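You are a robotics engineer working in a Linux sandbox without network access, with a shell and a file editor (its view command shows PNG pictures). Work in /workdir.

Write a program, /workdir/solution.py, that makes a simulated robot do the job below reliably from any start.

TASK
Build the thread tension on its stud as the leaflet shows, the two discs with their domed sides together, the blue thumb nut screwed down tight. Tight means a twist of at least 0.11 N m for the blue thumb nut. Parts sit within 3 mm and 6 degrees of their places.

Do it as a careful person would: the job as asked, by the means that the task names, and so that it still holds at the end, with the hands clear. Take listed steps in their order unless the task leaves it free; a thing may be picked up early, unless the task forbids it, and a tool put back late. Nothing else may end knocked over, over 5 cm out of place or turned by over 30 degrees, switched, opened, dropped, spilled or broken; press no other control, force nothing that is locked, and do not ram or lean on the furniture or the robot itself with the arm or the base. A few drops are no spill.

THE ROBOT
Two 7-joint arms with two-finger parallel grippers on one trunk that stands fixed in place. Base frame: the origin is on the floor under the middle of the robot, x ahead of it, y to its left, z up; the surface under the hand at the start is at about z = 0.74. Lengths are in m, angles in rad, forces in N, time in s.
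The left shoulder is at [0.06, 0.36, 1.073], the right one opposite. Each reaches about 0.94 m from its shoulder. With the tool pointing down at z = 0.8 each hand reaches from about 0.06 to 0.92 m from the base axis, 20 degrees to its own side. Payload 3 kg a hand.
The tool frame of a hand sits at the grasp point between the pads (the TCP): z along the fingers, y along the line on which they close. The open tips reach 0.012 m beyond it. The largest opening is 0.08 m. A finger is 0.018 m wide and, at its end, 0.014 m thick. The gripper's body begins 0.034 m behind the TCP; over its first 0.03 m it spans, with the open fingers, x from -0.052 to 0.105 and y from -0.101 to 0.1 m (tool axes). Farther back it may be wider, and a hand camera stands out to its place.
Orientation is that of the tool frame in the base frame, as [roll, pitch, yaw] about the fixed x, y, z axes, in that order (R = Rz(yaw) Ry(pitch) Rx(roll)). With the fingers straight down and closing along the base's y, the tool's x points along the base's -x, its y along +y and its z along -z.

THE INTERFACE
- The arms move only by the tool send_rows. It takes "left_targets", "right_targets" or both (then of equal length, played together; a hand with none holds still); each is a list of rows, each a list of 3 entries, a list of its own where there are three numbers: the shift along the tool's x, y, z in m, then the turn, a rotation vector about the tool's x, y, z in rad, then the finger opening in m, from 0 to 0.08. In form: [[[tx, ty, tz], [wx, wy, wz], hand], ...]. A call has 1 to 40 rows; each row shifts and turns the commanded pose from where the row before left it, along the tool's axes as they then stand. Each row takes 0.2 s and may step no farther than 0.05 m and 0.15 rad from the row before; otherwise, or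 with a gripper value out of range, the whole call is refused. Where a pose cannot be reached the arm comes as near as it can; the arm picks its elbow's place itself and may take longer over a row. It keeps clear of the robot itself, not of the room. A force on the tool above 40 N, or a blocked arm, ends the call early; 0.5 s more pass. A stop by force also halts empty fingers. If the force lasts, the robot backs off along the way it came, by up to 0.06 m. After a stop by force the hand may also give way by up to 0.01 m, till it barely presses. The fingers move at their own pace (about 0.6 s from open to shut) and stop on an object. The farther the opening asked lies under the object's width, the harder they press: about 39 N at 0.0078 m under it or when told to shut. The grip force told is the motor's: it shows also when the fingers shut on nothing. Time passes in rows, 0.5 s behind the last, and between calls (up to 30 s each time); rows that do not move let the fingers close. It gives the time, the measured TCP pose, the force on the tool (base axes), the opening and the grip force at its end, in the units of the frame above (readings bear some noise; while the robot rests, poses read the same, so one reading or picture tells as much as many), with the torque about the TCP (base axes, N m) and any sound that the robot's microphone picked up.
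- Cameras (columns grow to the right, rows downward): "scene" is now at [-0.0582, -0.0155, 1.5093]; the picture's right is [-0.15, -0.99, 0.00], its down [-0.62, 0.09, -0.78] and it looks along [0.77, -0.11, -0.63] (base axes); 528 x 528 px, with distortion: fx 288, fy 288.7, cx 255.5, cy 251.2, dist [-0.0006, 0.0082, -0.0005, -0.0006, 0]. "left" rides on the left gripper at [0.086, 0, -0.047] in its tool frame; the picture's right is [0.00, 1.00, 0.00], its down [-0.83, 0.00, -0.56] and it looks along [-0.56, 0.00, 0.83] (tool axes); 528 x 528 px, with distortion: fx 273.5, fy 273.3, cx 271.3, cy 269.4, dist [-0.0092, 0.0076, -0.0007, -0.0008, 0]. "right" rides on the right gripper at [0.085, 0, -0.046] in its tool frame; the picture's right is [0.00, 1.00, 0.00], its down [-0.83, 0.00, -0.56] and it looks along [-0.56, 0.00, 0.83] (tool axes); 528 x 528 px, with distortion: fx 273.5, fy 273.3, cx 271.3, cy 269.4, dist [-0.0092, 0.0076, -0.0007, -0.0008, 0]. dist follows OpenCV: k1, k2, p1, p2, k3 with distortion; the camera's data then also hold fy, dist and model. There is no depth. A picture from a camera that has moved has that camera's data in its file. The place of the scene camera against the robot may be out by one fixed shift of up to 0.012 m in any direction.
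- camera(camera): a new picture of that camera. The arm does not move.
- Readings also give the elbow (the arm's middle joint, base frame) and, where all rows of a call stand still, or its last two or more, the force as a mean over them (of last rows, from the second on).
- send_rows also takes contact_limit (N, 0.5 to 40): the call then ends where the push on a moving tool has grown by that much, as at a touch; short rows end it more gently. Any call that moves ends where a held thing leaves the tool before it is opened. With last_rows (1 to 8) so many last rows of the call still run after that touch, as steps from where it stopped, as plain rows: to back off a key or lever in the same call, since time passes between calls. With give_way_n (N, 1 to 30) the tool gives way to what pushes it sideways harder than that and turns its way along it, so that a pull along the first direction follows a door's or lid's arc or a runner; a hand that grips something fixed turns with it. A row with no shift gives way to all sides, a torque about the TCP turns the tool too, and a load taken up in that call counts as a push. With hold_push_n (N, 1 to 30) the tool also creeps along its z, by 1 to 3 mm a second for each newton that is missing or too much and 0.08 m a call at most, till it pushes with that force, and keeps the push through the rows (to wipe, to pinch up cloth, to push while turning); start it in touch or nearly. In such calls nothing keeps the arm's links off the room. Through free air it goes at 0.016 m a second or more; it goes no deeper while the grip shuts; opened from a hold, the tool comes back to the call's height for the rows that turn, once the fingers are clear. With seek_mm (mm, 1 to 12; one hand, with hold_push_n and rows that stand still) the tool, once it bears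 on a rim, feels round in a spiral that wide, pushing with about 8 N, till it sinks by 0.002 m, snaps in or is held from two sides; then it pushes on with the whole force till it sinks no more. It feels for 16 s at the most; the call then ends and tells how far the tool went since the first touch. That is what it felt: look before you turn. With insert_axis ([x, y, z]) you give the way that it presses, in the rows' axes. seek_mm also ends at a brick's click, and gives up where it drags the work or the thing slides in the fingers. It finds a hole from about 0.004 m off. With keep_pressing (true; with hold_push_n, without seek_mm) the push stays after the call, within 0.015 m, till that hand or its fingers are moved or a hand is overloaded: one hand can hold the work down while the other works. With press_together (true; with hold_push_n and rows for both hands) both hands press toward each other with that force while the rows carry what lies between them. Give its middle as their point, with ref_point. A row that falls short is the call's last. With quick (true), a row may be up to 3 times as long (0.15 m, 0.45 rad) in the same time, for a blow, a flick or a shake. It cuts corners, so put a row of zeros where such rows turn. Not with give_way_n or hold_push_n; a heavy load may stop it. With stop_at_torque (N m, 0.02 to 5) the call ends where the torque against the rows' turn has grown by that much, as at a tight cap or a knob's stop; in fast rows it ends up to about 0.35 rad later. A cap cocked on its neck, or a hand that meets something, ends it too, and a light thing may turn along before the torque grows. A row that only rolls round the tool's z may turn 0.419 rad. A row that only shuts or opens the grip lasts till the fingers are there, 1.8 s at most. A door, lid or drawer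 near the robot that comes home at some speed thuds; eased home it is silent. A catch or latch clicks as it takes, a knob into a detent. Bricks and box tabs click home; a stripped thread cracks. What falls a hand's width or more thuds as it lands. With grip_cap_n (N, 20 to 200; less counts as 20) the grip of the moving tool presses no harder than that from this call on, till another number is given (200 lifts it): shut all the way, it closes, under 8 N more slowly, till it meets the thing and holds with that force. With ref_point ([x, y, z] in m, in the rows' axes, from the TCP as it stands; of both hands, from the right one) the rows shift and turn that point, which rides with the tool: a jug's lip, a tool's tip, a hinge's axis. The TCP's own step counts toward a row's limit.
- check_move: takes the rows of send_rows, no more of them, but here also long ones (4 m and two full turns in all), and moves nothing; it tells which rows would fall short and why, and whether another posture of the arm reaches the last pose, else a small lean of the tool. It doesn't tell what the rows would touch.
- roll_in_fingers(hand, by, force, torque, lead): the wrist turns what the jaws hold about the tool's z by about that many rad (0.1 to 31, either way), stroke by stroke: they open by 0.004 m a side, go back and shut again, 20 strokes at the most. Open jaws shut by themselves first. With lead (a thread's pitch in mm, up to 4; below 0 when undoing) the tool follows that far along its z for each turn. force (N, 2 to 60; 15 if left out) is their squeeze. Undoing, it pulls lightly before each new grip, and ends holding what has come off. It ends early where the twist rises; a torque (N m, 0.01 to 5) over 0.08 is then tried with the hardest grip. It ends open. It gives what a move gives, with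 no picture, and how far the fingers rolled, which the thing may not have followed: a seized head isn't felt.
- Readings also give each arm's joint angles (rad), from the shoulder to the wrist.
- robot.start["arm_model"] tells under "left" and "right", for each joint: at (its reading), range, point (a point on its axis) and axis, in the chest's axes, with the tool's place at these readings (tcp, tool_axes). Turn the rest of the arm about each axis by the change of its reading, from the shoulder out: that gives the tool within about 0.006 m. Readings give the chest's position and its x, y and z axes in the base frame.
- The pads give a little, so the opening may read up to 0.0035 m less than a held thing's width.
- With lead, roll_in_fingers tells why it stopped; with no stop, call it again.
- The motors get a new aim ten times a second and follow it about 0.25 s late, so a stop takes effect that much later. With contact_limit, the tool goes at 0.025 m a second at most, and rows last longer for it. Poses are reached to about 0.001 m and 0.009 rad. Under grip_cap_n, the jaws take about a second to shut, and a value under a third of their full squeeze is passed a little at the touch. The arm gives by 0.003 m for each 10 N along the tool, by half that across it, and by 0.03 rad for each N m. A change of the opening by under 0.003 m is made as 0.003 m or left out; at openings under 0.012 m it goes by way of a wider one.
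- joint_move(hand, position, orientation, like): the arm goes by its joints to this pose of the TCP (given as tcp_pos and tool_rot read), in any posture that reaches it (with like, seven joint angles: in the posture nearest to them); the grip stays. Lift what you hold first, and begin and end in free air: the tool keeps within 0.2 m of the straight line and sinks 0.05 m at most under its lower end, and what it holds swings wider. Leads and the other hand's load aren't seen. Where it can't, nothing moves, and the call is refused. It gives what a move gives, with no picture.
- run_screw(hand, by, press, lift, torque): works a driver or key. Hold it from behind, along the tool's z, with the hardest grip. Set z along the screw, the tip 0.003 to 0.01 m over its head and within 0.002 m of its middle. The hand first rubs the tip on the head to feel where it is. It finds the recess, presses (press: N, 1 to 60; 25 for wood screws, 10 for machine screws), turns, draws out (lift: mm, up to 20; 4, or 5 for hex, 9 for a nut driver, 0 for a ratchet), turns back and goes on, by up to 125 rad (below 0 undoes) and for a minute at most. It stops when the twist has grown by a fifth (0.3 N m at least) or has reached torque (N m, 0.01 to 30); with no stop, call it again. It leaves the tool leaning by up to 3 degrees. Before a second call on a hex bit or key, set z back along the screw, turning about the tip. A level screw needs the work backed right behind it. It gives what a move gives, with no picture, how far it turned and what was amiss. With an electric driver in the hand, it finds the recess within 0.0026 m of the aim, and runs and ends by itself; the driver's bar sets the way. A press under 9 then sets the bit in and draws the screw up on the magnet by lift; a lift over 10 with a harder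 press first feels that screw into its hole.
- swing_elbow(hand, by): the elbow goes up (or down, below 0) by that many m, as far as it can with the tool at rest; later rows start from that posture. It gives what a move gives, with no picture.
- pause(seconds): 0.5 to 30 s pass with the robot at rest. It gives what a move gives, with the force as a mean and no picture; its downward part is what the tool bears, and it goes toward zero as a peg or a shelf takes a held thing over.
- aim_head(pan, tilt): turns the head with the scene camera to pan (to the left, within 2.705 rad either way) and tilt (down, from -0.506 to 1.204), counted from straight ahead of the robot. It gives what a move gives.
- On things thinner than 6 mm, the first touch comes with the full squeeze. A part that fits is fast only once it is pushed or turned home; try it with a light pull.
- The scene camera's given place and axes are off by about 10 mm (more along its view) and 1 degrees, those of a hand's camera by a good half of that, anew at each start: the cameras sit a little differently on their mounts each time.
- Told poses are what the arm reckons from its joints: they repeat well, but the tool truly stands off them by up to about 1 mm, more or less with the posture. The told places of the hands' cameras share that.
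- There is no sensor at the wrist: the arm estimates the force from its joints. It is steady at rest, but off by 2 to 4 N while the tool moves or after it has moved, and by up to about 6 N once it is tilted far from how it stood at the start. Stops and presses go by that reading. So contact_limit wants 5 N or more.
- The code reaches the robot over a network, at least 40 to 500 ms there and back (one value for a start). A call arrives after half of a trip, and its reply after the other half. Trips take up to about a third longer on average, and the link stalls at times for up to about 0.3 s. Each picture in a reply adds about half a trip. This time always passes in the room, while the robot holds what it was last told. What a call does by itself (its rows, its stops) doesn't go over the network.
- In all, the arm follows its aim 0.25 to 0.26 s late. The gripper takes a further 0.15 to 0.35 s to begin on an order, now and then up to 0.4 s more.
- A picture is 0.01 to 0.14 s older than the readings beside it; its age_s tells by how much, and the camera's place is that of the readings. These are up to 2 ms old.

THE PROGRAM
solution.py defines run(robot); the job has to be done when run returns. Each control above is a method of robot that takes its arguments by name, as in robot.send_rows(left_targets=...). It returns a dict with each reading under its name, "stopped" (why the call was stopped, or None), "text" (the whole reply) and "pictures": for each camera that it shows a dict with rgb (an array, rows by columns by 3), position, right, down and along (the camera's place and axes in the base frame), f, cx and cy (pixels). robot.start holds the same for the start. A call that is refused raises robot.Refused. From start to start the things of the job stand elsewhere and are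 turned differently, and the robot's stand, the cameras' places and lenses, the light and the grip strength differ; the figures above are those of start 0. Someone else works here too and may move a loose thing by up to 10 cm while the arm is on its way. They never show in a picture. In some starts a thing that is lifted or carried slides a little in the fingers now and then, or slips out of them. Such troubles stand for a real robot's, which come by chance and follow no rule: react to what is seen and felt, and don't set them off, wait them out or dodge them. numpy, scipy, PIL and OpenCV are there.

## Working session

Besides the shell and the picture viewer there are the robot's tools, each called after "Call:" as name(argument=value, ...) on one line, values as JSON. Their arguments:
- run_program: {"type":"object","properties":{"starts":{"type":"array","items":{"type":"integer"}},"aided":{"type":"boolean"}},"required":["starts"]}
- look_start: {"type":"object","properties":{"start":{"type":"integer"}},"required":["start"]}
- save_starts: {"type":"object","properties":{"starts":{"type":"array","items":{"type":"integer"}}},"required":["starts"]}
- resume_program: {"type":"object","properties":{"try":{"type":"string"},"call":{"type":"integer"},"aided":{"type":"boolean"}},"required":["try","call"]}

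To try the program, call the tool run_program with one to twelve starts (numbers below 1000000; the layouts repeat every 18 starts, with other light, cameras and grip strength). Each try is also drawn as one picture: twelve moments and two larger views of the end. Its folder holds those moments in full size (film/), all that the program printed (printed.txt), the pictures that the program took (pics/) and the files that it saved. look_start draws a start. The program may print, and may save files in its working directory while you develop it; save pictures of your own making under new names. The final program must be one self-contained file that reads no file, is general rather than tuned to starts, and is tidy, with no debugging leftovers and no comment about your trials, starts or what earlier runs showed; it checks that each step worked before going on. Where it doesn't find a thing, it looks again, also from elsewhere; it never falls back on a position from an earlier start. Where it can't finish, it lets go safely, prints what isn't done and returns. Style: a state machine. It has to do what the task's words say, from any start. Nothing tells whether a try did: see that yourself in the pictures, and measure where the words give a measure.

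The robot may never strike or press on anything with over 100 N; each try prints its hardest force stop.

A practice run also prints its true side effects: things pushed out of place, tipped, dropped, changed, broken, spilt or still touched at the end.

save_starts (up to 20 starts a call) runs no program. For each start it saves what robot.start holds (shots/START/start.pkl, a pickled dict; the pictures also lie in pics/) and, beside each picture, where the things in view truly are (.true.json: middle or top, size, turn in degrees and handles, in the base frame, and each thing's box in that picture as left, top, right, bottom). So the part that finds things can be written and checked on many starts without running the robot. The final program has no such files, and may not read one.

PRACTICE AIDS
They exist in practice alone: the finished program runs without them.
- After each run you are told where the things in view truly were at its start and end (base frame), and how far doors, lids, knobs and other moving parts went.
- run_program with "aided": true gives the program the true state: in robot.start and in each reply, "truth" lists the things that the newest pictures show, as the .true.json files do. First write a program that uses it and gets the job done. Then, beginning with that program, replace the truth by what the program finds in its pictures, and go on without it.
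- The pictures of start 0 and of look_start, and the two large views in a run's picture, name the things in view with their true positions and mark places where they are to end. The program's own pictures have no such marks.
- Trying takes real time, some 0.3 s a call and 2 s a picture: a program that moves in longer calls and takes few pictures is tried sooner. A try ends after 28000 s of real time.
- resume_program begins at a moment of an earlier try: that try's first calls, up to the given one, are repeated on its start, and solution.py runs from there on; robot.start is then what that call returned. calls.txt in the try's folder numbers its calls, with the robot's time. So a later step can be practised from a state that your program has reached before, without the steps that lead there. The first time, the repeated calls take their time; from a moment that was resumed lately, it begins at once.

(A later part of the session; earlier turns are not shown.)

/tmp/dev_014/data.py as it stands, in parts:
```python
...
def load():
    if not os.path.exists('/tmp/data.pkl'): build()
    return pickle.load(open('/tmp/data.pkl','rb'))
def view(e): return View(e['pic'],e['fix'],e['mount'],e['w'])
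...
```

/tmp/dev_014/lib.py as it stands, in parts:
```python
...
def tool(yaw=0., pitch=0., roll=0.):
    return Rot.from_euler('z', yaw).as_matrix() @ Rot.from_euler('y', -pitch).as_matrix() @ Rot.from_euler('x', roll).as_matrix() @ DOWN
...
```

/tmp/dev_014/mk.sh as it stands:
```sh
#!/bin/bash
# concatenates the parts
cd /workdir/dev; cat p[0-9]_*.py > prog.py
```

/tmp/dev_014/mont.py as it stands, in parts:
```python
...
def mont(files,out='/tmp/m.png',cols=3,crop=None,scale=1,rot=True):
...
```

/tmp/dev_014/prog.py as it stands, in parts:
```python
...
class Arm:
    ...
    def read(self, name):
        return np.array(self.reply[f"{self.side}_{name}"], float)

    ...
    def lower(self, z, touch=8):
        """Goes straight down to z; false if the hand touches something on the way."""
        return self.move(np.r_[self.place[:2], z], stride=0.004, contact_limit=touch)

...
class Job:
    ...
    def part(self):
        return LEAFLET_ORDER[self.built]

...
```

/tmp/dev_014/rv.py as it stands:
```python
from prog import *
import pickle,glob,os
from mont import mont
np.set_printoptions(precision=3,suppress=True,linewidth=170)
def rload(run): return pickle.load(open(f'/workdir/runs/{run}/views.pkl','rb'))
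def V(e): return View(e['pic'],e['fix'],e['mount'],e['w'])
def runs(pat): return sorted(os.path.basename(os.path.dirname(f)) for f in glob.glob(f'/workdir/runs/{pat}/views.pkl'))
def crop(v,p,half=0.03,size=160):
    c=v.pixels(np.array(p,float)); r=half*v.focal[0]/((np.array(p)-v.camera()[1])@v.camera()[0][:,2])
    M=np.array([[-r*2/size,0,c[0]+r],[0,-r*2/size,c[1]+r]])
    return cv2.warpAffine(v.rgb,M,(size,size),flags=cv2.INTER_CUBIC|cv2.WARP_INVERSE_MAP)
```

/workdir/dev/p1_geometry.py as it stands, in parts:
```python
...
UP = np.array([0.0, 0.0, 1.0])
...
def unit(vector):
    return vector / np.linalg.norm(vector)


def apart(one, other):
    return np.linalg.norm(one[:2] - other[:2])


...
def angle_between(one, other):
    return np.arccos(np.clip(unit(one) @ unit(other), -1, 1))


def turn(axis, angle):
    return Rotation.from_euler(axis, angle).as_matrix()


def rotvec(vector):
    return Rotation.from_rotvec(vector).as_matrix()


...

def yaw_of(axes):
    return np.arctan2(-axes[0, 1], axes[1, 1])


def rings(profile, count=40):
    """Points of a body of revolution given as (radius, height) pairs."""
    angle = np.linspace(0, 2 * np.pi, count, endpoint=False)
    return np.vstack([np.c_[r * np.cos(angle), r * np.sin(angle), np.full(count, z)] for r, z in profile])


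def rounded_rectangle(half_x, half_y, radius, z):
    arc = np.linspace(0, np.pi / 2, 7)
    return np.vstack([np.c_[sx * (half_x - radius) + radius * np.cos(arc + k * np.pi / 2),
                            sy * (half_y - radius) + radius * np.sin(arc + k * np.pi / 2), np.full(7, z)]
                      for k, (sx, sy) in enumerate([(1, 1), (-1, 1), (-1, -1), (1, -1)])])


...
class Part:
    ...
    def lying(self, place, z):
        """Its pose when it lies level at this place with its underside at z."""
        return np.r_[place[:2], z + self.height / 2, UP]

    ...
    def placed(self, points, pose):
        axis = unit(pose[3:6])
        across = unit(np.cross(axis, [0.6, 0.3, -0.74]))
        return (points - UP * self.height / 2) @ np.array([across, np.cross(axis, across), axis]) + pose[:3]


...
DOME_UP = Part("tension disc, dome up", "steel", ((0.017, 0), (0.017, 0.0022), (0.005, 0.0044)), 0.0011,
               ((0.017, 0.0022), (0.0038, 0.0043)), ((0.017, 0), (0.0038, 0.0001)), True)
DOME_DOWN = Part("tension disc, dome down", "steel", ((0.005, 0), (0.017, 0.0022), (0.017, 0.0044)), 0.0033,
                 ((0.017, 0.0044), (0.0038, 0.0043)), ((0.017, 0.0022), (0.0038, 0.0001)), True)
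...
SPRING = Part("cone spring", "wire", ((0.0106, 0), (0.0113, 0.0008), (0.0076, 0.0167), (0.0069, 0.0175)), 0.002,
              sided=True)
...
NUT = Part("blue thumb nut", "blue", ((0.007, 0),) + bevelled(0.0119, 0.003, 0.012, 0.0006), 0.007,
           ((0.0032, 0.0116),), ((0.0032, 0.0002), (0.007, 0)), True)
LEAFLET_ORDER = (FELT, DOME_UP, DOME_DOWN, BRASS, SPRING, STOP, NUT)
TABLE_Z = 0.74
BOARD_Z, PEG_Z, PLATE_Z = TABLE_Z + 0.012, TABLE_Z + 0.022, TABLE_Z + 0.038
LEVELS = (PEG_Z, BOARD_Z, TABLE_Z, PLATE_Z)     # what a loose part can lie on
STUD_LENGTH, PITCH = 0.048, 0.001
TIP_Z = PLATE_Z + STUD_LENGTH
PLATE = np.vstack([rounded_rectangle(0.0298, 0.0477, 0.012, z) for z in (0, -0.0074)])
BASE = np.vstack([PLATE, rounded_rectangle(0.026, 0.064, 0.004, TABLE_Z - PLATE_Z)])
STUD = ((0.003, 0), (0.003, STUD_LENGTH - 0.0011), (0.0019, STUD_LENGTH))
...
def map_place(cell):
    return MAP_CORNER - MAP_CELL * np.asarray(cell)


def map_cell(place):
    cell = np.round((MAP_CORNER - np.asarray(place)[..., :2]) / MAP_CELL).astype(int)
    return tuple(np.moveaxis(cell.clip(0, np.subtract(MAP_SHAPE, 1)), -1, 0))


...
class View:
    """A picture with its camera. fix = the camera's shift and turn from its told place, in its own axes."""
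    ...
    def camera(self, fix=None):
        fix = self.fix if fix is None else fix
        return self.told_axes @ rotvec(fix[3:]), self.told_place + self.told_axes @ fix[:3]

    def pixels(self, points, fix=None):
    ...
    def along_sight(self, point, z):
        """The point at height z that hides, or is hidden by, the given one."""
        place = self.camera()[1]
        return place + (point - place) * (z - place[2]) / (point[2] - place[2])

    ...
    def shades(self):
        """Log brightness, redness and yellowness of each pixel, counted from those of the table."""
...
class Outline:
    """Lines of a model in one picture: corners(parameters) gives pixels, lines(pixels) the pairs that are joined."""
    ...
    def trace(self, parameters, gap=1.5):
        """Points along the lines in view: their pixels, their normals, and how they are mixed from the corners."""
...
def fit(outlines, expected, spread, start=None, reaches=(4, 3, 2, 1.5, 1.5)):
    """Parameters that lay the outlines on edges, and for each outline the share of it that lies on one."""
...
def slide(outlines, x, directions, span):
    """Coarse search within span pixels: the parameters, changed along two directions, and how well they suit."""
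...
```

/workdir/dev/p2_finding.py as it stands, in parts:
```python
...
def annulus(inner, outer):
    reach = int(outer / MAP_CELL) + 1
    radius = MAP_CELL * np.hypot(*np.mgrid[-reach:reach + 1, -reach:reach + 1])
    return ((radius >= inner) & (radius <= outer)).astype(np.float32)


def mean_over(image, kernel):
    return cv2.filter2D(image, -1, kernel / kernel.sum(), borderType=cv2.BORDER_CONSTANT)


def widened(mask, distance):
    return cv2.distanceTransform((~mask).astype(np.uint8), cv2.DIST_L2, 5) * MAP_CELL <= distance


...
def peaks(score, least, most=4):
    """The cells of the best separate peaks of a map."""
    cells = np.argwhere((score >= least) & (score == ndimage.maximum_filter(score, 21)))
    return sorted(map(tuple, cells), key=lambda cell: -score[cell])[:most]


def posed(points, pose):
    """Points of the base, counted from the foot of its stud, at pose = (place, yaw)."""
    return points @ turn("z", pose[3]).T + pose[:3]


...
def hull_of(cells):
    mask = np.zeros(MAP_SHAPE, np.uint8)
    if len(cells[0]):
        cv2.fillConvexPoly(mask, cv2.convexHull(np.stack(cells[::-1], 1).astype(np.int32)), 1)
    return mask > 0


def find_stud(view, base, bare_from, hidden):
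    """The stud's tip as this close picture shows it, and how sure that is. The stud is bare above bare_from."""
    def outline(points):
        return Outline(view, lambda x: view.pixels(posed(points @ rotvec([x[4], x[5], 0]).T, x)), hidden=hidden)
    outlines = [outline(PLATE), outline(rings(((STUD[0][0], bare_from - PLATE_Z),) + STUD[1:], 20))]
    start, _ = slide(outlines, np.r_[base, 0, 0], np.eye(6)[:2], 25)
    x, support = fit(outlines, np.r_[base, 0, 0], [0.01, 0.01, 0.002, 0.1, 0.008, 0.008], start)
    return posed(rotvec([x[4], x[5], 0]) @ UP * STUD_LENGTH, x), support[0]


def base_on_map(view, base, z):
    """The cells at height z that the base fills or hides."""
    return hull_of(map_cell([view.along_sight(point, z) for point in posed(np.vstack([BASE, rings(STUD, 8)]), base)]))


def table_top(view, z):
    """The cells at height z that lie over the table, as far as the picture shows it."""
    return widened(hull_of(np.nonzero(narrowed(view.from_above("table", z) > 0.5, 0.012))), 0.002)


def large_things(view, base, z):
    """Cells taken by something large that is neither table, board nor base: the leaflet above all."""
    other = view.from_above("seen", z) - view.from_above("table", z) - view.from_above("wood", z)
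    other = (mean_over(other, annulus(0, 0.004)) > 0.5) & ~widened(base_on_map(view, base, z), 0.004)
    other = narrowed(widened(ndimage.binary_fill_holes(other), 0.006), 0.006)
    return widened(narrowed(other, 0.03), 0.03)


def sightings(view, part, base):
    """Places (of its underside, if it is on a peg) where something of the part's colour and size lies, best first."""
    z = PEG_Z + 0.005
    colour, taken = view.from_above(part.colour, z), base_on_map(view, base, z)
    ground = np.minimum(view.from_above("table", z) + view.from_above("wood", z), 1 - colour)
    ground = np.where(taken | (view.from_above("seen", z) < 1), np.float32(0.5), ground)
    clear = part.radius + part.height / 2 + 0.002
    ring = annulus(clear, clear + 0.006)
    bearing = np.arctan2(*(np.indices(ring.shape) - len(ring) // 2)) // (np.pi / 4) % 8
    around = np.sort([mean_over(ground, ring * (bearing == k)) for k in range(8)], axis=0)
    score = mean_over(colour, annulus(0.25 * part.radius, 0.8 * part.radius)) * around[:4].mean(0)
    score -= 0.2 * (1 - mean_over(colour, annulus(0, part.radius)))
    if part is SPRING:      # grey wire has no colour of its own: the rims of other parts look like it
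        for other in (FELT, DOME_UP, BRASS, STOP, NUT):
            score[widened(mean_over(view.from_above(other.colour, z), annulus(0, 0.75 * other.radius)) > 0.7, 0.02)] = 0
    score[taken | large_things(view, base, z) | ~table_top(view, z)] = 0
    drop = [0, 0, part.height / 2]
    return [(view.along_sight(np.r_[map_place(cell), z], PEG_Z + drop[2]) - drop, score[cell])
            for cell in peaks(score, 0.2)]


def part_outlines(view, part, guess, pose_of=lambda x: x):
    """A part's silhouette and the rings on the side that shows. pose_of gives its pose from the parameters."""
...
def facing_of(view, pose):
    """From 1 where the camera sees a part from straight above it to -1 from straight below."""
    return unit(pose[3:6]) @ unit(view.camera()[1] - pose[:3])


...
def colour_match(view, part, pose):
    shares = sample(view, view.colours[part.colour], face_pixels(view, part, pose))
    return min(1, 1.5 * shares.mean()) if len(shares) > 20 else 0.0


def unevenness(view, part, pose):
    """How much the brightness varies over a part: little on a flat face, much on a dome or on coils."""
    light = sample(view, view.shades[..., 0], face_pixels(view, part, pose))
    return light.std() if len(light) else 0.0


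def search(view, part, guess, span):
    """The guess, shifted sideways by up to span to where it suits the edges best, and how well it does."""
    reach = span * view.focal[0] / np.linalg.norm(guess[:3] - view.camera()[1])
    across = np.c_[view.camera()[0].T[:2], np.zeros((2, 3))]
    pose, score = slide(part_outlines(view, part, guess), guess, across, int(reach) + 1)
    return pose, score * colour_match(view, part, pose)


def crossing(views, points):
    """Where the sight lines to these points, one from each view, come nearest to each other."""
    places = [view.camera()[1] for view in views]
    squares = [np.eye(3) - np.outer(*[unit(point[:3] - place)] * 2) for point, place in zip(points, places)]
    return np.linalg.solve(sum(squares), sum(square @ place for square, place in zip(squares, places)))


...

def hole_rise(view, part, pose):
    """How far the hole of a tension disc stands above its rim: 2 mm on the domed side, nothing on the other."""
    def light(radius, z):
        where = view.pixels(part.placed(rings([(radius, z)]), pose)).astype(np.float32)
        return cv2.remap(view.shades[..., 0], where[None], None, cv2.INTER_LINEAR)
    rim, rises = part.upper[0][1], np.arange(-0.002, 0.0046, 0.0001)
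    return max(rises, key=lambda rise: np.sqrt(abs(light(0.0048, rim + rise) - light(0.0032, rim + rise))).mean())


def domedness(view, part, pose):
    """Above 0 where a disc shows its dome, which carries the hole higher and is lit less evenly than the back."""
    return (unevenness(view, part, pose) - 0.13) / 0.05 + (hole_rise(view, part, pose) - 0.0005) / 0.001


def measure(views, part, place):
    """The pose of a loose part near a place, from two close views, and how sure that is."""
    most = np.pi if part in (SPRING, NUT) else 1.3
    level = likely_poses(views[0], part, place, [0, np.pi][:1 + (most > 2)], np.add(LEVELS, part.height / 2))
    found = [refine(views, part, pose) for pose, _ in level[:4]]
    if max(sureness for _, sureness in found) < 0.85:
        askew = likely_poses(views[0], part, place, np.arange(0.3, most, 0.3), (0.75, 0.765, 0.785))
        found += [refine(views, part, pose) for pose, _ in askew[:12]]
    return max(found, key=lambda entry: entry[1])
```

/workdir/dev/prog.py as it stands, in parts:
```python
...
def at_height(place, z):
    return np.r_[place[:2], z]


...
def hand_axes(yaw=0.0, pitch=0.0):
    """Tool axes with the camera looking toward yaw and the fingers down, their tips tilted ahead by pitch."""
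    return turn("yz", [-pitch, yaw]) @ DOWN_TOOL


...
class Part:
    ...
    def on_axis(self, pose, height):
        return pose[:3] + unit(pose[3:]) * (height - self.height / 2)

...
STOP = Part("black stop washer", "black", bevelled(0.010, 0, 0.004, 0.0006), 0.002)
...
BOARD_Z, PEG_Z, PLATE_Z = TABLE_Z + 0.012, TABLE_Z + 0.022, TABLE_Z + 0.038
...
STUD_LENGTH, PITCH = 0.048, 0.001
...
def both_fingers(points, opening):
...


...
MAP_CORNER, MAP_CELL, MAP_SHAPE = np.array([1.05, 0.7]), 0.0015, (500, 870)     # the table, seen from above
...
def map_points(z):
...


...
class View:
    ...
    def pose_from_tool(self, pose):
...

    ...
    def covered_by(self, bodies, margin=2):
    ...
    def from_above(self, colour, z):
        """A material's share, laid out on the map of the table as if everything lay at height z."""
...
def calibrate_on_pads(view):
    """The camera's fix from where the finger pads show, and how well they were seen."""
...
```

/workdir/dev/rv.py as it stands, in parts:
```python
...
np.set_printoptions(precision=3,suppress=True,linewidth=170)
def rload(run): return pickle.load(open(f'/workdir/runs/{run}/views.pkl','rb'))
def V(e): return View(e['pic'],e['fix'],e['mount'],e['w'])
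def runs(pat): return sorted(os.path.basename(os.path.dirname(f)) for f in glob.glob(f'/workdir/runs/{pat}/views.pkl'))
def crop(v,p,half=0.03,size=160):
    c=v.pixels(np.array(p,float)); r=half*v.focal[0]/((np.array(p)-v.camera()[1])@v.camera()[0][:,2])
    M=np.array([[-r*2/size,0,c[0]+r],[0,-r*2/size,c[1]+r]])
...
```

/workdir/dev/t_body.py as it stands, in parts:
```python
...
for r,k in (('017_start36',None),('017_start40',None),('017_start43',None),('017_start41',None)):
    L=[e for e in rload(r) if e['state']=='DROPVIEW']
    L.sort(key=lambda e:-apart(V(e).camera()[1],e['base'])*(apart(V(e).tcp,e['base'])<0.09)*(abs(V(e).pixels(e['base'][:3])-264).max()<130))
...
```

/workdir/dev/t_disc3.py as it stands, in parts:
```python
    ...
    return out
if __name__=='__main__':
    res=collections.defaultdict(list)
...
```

```bash
cd /workdir/dev; python3 - <<'EOF'
s=open('p1_geometry.py').read()
s=s.replace('''def yaw_of(axes):
    return np.arctan2(-axes[0, 1], axes[1, 1])
''','''def pitch_to_level(axis):
    """The pitch of the hand at which this direction, given in tool axes, points up."""
    return np.arctan2(-axis[0], -axis[2])


def flipped(pose):
    return np.r_[pose[:3], -pose[3:]]
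''')
s=s.replace("BASE = np.vstack([PLATE, rounded_rectangle(0.026, 0.064, 0.004, TABLE_Z - PLATE_Z)])","BASE = np.vstack([PLATE] + [rounded_rectangle(x, y, 0.002, TABLE_Z - PLATE_Z) for x, y in ((0.025, 0.04), (0.014, 0.062))])")
open('p1_geometry.py','w').write(s)

s=open('p2_finding.py').read()
a=s.index('def find_stud'); b=s.index('def table_top')
s=s[:a]+'''def find_stud(view, base, bare_from, hidden):
    """The base's pose and the stud's tip in a close picture, and how sure that is. It is bare above bare_from."""
    def outline(points):
        return Outline(view, lambda x: view.pixels(posed(points @ rotvec([x[4], x[5], 0]).T, x)), hidden=hidden)
    outlines = [outline(PLATE), outline(rings(((STUD[0][0], bare_from - PLATE_Z),) + STUD[1:], 20))]
    expected = np.r_[base[:2], PLATE_Z, base[3], 0, 0]
    starts = [expected] + [slide(outlines, expected + [0, 0, 0, yaw, 0, 0], np.eye(6)[:2], 25)[0]
                           for yaw in (0, -0.08, 0.08)]
    x, support = max((fit(outlines, expected, [0.01, 0.01, 0.002, 0.1, 0.008, 0.008], start) for start in starts),
                     key=lambda found: 3 * found[1][0] + found[1][1])
    return x[:4], posed(rotvec([x[4], x[5], 0]) @ UP * STUD_LENGTH, x), support[0]


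def shadow_on_map(view, points, z):
    """The cells at height z that a body fills or hides."""
    return hull_of(map_cell([view.along_sight(point, z) for point in points]))


def base_on_map(view, base, z):
    return shadow_on_map(view, posed(np.vstack([BASE, rings(STUD, 8)]), base), z)


'''+s[b:]
s=s.replace('''"""Places (of its underside, if it is on a peg) where something of the part's colour and size lies, best first."""''','''"""Places clear of the base where something of the part's colour and size lies, each with its score."""''')
s=s.replace('''    drop = [0, 0, part.height / 2]
    return [(view.along_sight(np.r_[map_place(cell), z], PEG_Z + drop[2]) - drop, score[cell])
            for cell in peaks(score, 0.2)]''','''    return [(view.along_sight(np.r_[map_place(cell), z], PEG_Z + part.height / 2), score[cell])
            for cell in peaks(score, 0.2)]''')
a=s.index('def unevenness'); b=s.index('def search')
s=s[:a]+s[b:]
a=s.index('def crossing')
s=s[:a]+'''def sightings_by_shape(view, part, base):
    """Places on and around the base where the part's outline shows, each with its score."""
    grid = [[x, y, 0 if abs(x) < 0.03 and abs(y) < 0.048 else TABLE_Z - PLATE_Z]
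            for x in np.linspace(-0.06, 0.06, 6) for y in np.linspace(-0.084, 0.084, 8)]
    found = [search(view, part, part.lying(place, place[2]), 0.013) for place in posed(np.array(grid), base)]
    return [(pose[:3], score) for pose, score in sorted(found, key=lambda entry: -entry[1])[:4] if score > 0.4]


def fit_part(view, part, guess, spread, pose_of=lambda x: x):
    x, support = fit(part_outlines(view, part, guess, pose_of), guess, spread, reaches=(3, 2, 1.5, 1.5))
    return np.r_[x[:3], unit(x[3:])], support[0]


def locate(view, part, guess, span):
    """The pose of a part whose height and lean are known, within span of the guess, and how sure that is."""
    place = view.along_sight(search(view, part, guess, span)[0][:3], guess[2])
    pose, support = fit_part(view, part, np.r_[place, guess[3:]], [0.01, 0.01, 0.0005] + [1e-4] * 3)
    return pose, support * colour_match(view, part, pose)


def find_in_hand(view, part, before):
    """The held part's pose in tool axes, and how sure that is. It may have slid or tipped since it stood at before."""
    pose, support = fit_part(view, part, before, [0.0004, 0.0003, 0.0004, 0.02, 0.005, 0.02], view.pose_from_tool)
    if support > 0.8:
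        return pose, support
    guesses = [np.r_[before[:3] + [x, 0, z], turn("y", lean) @ before[3:]] for x in (-0.003, 0, 0.003)
               for z in np.arange(-0.006, 0.0065, 0.002) for lean in (-0.25, 0, 0.25)]
    slid = [fit_part(view, part, guess, [0.002, 0.0003, 0.002, 0.15, 0.01, 0.15], view.pose_from_tool)
            for guess in guesses]
    return max([(pose, support)] + [(pose, support - 0.12) for pose, support in slid], key=lambda entry: entry[1])


def crossing(views, points):
    """Where the sight lines to these points, one from each view, come nearest to each other."""
    places = [view.camera()[1] for view in views]
    squares = [np.eye(3) - np.outer(*[unit(point[:3] - place)] * 2) for point, place in zip(points, places)]
    return np.linalg.solve(sum(squares), sum(square @ place for square, place in zip(squares, places)))


def fit_to_both(views, part, start, spread):
    """A pose fitted to two views, of which the first may be a little off, and how sure that is."""
    start = np.r_[start, 0, 0]
    first = part_outlines(views[0], part, start, lambda x: x[:6] + np.r_[x[6:], 0, 0, 0, 0])
    second = part_outlines(views[1], part, start)
    x, support = fit(first + second, start, list(spread) + [0.0007] * 2)
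    pose, colour = np.r_[x[:3], unit(x[3:6])], np.mean([colour_match(view, part, x[:6]) for view in views])
    edges = np.mean([0.8 * shares[0] + 0.2 * shares.mean() for shares in np.split(support, [len(first)])])
    return pose, colour * edges * np.exp(-(np.linalg.norm(x[6:]) / 0.006) ** 2)


def level_poses(views, part, place):
    """How well the part suits two views if it lies level, either way up, on each thing that could bear it."""
    for z in np.add(LEVELS, part.height / 2):
        for axis in (UP, -UP)[:1 + part.sided]:
            seen, _ = search(views[0], part, np.r_[views[0].along_sight(place[:3], z), axis], 0.012)
            start = np.r_[views[0].along_sight(seen[:3], z), axis]
            pose, sureness = fit_to_both(views, part, start, [0.004, 0.004] + [1e-5] * 4)
            yield np.r_[pose[:2], z, axis], sureness


def leaning_poses(views, part, place):
    """The same for the likeliest poses at any height and lean."""
    axes = [turn("yz", [lean, bearing]) @ UP for lean in np.arange(0, np.pi if part in (SPRING, NUT) else 1.3, 0.3)
            for bearing in np.linspace(0, 2 * np.pi, max(1, int(14 * np.sin(lean) ** 0.5)), endpoint=False)]
    found = [search(views[0], part, np.r_[views[0].along_sight(place[:3], z), axis], 0.012)
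             for z in (0.75, 0.765, 0.785) for axis in axes]
    for guess, _ in sorted(found, key=lambda entry: -entry[1])[:12]:
        middle = crossing(views, [guess, search(views[1], part, guess, 0.012)[0]])
        if TABLE_Z - 0.003 < middle[2] < TIP_Z + 0.015:
            yield fit_to_both(views, part, np.r_[middle, guess[3:]], [0.004] * 3 + [0.2] * 3)


def shows_other_side(views, part, pose, least_rise):
    """Whether a disc lies the other way up than its pose says. On the domed side its hole stands above the rim."""
    def vote(view):
        def light(radius, rise):
            where = view.pixels(part.placed(rings([(radius, rim + side * rise)]), pose)).astype(np.float32)
            return cv2.remap(view.shades[..., 0], where[None], None, cv2.INTER_LINEAR)
        side = np.sign(facing_of(view, pose))
        rim = (part.upper if side > 0 else part.lower)[0][1]
        rise = max(np.arange(-0.002, 0.0046, 0.0001),
                   key=lambda rise: np.sqrt(abs(light(0.0048, rise) - light(0.0032, rise))).mean())
        return (rise - least_rise) * facing_of(view, pose) * (1 if part is DOME_UP else -1)
    return part.colour == "steel" and sum(map(vote, views)) < 0


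def measure(views, part, place):
    """The pose of a loose part near a place, from two close views, and how sure that is."""
    found = list(level_poses(views, part, place))
    if max(sureness for _, sureness in found) < 0.85:
        found += [(pose, sureness - 0.08) for pose, sureness in leaning_poses(views, part, place)]
    pose, sureness = max(found, key=lambda entry: entry[1])
    return flipped(pose) if shows_other_side(views, part, pose, 0) else pose, sureness
'''
open('p2_finding.py','w').write(s)
EOF
cat p1_geometry.py p2_finding.py > prog.py
cat > t_meas.py <<'EOF'
from rv import *
import sys,time,itertools
from multiprocessing import Pool
def cases():
    for r in runs('017_*'):
        L=rload(r)
        for b in range(7):
            E=[e for e in L if e['state']=='DROPVIEW' and e['built']==b]
            if len(E)>=2: yield r,b,E
def one(c):
    r,b,E=c; part=LEAFLET_ORDER[b]; p=E[0]['target']
    t=min([t for t in E[0]['truth']+E[1]['truth'] if t['name'][:4]==part.name[:4]],key=lambda t:np.linalg.norm(t['centre']-p))
    vs=[V(e) for e in E]
    vs.sort(key=lambda v:-apart(v.camera()[1],E[0]['base']))
    vs=vs[:2]; t0=time.time()
    pose,s=measure(vs,part,p+[.003,-.002,0]); lean=np.degrees(angle_between(pose[3:],UP))
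    tt=t['tilt']; tl=180-tt if part is DOME_DOWN else tt
    if not part.sided: tl=min(tl,180-tl)
    ims=[]
    for v in vs:
        w=View(dict(E[0]['pic'],rgb=v.rgb.copy())); w.__dict__.update({k:x for k,x in v.__dict__.items() if k!='rgb'})
        for o in part_outlines(v,part,pose):
            for q in o.trace(pose,3)[0]: w.rgb[int(round(q[1])),int(round(q[0]))]=(0,255,0)
        im=crop(w,p,0.03,130).copy(); cv2.putText(im,f"{r[-2:]}.{b} {s:.2f}",(2,12),0,.4,(255,255,0)); ims.append(im)
    return f"{r[-2:]}.{b} s{s:.2f} err{((pose[:3]-p)*1e3).round(1)} z{p[2]} lean {lean:.0f}/{tl} t{time.time()-t0:.1f}",s,np.linalg.norm(pose[:3]-p),abs(lean-tl),ims,(abs(pose[5])==1)!=(tl%180==0)
if __name__=='__main__':
    R=Pool(2).map(one,list(cases())); ims=[]
    for txt,s,e,l,im,x in R:
        if s<.65 or e>.003 or l>6 or x: print(txt); ims+=im
    print(len(R),np.percentile([r[1] for r in R],[10,50,90]),np.percentile([r[2] for r in R],[50,90])*1e3,np.percentile([r[3] for r in R],[50,90]))
    mont(ims,cols=12,rot=False)
EOF
OMP_NUM_THREADS=1 python3 t_meas.py
```

```text
36.3 s0.83 err[-0.  -0.4 -2.6] z0.742 lean 2/0 t0.8
38.4 s0.64 err[ 0.3 -0.1  0.6] z0.749 lean 96/104 t1.1
39.1 s0.72 err[ 0.9 -0.3  3.1] z0.742 lean 5/180 t1.3
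39.2 s0.67 err[ 2.4 -0.6  0.2] z0.742 lean 180/0 t1.4
39.4 s0.64 err[ 1.1  0.3 -1.8] z0.749 lean 20/0 t1.1
40.2 s0.62 err[ 0.5  0.3 -1.2] z0.742 lean 5/180 t1.3
41.2 s0.39 err[-0.2 -1.2  0.2] z0.754 lean 180/0 t1.3
42.4 s0.63 err[-0.4  0.   0.6] z0.761 lean 103/104 t1.1
43.2 s0.49 err[ 0.1 -0.1  0.8] z0.744 lean 7/8 t1.3
45.5 s0.89 err[-0.1 -0.5  0.5] z0.746 lean 1/0 t0.6
50.2 s0.66 err[ 0.9 -0.1  0.2] z0.742 lean 180/0 t1.3
55 [0.65  0.859 0.97 ] [0.936 1.982] [ 0.    15.182]
```

View /tmp/m.png

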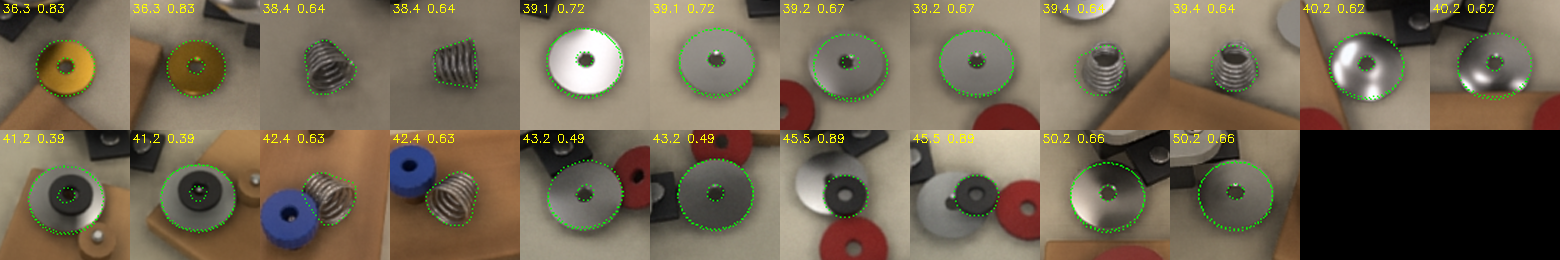

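```bash
cd /workdir/dev; cat t_disc3.py
```

```text
from rv import *
import collections
from multiprocessing import Pool
def ringv(view,img,pose,r,z): return cv2.remap(img,view.pixels(DOME_UP.placed(rings([(r,z)]),pose)).astype(np.float32)[None],None,cv2.INTER_LINEAR)[0]
def m_edge(view,pose,rs):
    l=view.shades[...,0]; hs=np.arange(-0.002,0.0046,0.0001)
    return max(((np.sqrt(abs(ringv(view,l,pose,r+.0004,.0022+h)-ringv(view,l,pose,r-.0004,.0022+h))).mean(),h,r) for h in hs for r in rs))[1:]
def m_dark(view,pose,ro,ri):
    l=view.shades[...,0]; hs=np.arange(-0.002,0.0046,0.0001)
    return max(((np.sqrt(abs(ringv(view,l,pose,ro,.0022+h)-ringv(view,l,pose,ri,.0022+h))).mean(),h) for h in hs))[1]
def m_smooth(view,pose):
    # the ring just outside the hole has to look like the face further out
    l=view.shades[...,0]; hs=np.arange(-0.002,0.0046,0.0001)
    def sc(h):
        a,b,c=(ringv(view,l,pose,r,.0022+h) for r in(.003,.0045,.006))
        return np.minimum(abs(a-b),.3).mean()-np.minimum(abs(b-c),.3).mean()
    return max(hs,key=sc)
def one(r):
    out=[]
    for i,e in enumerate(rload(r)):
        v=None
        for t in e['truth']:
            if t['name']!='tension disc' or t['tilt']%180: continue
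            v=v or V(e); c=np.array(t['centre']); side=t['tilt']
            d=apart(c,v.tcp); h=v.tcp[2]-c[2]
            if d>0.01: continue
            elif e['state']=='DROPVIEW' and e['built'] in(1,2) and apart(c,e['target'])<.002 and r[-2:]+str(e['built'])!='412': tag='drop'
            elif e['state'] in('APPROACH','GRASP') and e['built'] in(1,2): tag='high' if h>0.07 else 'low' if h>0.03 else 'grasp'
            elif e['state']=='INSPECT' and e['built']==(1 if side==0 else 2): tag='insp'
            elif e['state']=='ALIGN' and e['built'] in(1,2) and h<0.015: tag='hand'
            else: continue
            g,_=search(v,DOME_UP,np.r_[c+UP*(0 if side==0 else .0022),UP],.004)
            pose,s=fit(part_outlines(v,DOME_UP,g)[:1],g,[.003,.003,.001,1e-4,1e-4,1e-4],reaches=(3,2,1.5,1.5))
            if s[0]<.5: continue
            out.append(((tag,side),np.array([*m_edge(v,pose,np.arange(.003,.0045,.0002)),m_edge(v,pose,[.0036])[0],m_dark(v,pose,.0048,.0032),m_dark(v,pose,.0044,.003),m_smooth(v,pose)])*1e3))
    return out
if __name__=='__main__':
    res=collections.defaultdict(list)
    for o in Pool(2).map(one,runs('01[457]_*')):
        for k,x in o: res[k].append(x)
    print('free-r rise | r | r3.6 | dark4.8/3.2 | dark4.4/3 | smooth')
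    for k in sorted(res):
        a=np.array(res[k]); print(f'{k[0]:5s} {k[1]:3d} {len(a):3d}',' | '.join('%4.1f %4.1f %4.1f'%tuple(np.percentile(a[:,j],[0,50,100])) for j in range(a.shape[1])))
```

```bash
cd /workdir/dev; python3 - <<'EOF'
s=open('p2_finding.py').read()
a=s.index('def shows_other_side'); b=s.index('def measure')
s=s[:a]+'''def hole_rise(view, pose):
    """How far a tension disc's hole seems to stand above its rim: some 2 mm more on the domed side than on the back."""
    def light(radius, rise):
        where = view.pixels(DOME_UP.placed(rings([(radius, DOME_UP.upper[0][1] + rise)]), pose)).astype(np.float32)
        return cv2.remap(view.shades[..., 0], where[None], None, cv2.INTER_LINEAR)
    pose, _ = search(view, DOME_UP, pose if facing_of(view, pose) > 0 else flipped(pose), 0.003)
    pose, _ = fit(part_outlines(view, DOME_UP, pose)[:1], pose, [0.003, 0.003, 0.001] + [1e-4] * 3, reaches=(3, 2, 1.5))
    return max(np.arange(-0.002, 0.0046, 0.0001),
               key=lambda rise: np.sqrt(abs(light(0.0048, rise) - light(0.0032, rise))).mean())


def shows_other_side(views, part, pose, least_rise):
    """Whether the part is a disc that lies the other way up than its pose says."""
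    if part.colour != "steel":
        return False
    dome_ahead = sum((hole_rise(view, pose) - least_rise) * facing_of(view, pose) for view in views) > 0
    return dome_ahead != (part is DOME_UP)


'''+s[b:]
open('p2_finding.py','w').write(s)
EOF
cat p1_geometry.py p2_finding.py > prog.py; OMP_NUM_THREADS=1 python3 t_meas.py
cat > t_side.py <<'EOF'
from rv import *
import collections
from multiprocessing import Pool
def one(r):
    out=[]
    for i,e in enumerate(rload(r)):
        v=None
        for t in e['truth']:
            if t['name']!='tension disc' or t['tilt']%180: continue
            v=v or V(e); c=np.array(t['centre']); side=t['tilt']
            d=apart(c,v.tcp); h=v.tcp[2]-c[2]
            if d>0.01: continue
            elif e['state']=='DROPVIEW' and e['built'] in(1,2) and apart(c,e['target'])<.002 and r[-2:]+str(e['built'])!='412': tag='drop'
            elif e['state'] in('APPROACH','GRASP') and e['built'] in(1,2): tag='high' if h>0.07 else 'low' if h>0.03 else 'grasp'
            elif e['state']=='ALIGN' and e['built'] in(1,2) and h<0.015: tag='hand'
            else: continue
            out.append(((tag,side),[hole_rise(v,np.r_[c+UP*dz,UP])*1e3 for dz in (0,.002,-.002)],r[-2:]+'.%d'%i))
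    return out
if __name__=='__main__':
    res=collections.defaultdict(list)
    for o in Pool(2).map(one,runs('01[457]_*')):
        for k,x,n in o: res[k].append(x)
    for k in sorted(res):
        a=np.array(res[k]); print(f'{k[0]:5s} {k[1]:3d} {len(a):3d}',' | '.join('%4.1f %4.1f %4.1f %4.1f %4.1f'%tuple(np.percentile(a[:,j],[0,10,50,90,100])) for j in range(a.shape[1])))
EOF
OMP_NUM_THREADS=1 python3 t_side.py
```

```text
36.3 s0.83 err[-0.  -0.4 -2.6] z0.742 lean 2/0 t0.8
38.4 s0.64 err[ 0.3 -0.1  0.6] z0.749 lean 96/104 t1.2
39.1 s0.72 err[ 0.9 -0.3  3.1] z0.742 lean 175/180 t1.4
39.4 s0.64 err[ 1.1  0.3 -1.8] z0.749 lean 20/0 t1.1
40.2 s0.62 err[ 0.5  0.3 -1.2] z0.742 lean 175/180 t1.3
41.2 s0.39 err[-0.2 -1.2  0.2] z0.754 lean 180/0 t1.3
42.4 s0.63 err[-0.4  0.   0.6] z0.761 lean 103/104 t1.1
43.2 s0.49 err[ 0.1 -0.1  0.8] z0.744 lean 7/8 t1.3
45.5 s0.89 err[-0.1 -0.5  0.5] z0.746 lean 1/0 t0.6
55 [0.65  0.859 0.97 ] [0.936 1.982] [0.    2.662]
drop    0  26 -0.3  0.3  1.0  2.0  2.6 | -0.5  0.6  1.1  2.2  2.6 | -0.2  0.1  1.1  2.2  2.9
drop  180  20 -2.0 -2.0 -1.6 -1.1  0.1 | -2.0 -2.0 -1.5 -1.0  0.2 | -2.0 -2.0 -1.7 -1.0  0.2
grasp   0  33  1.0  1.9  2.1  2.3  2.3 | -1.8  1.9  2.1  2.3  2.3 |  1.8  1.9  2.1  2.3  3.1
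grasp 180  32 -0.3 -0.3 -0.2  0.0  0.0 | -0.3 -0.3 -0.2  0.0  0.0 | -0.3 -0.2  0.0  2.0  2.8
hand    0  56  2.0  2.1  2.2  2.5  2.7 |  1.2  2.1  2.2  2.4  2.7 |  2.0  2.1  2.2  2.5  2.7
hand  180  42 -0.1 -0.1  0.1  0.4  0.5 | -0.1 -0.1  0.1  0.4  0.5 | -0.2  0.1  0.8  4.5  4.5
high    0  60  0.7  0.8  1.0  1.3  1.5 |  0.7  0.9  1.2  1.4  1.5 |  0.7  0.7  0.9  1.1  1.4
high  180  79 -2.0 -1.8 -1.6 -1.4 -1.3 | -2.0 -1.8 -1.6 -1.3 -1.1 | -2.0 -1.8 -1.6 -1.4 -1.3
low     0  33  1.0  1.4  1.6  1.7  1.8 |  1.3  1.4  1.6  1.7  1.8 |  1.1  1.5  1.6  1.7  1.8
low   180  32 -1.9 -1.8 -1.6 -0.7 -0.6 | -2.0 -1.7 -1.4 -0.6 -0.2 | -1.9 -1.7 -1.5 -0.5 -0.2
```

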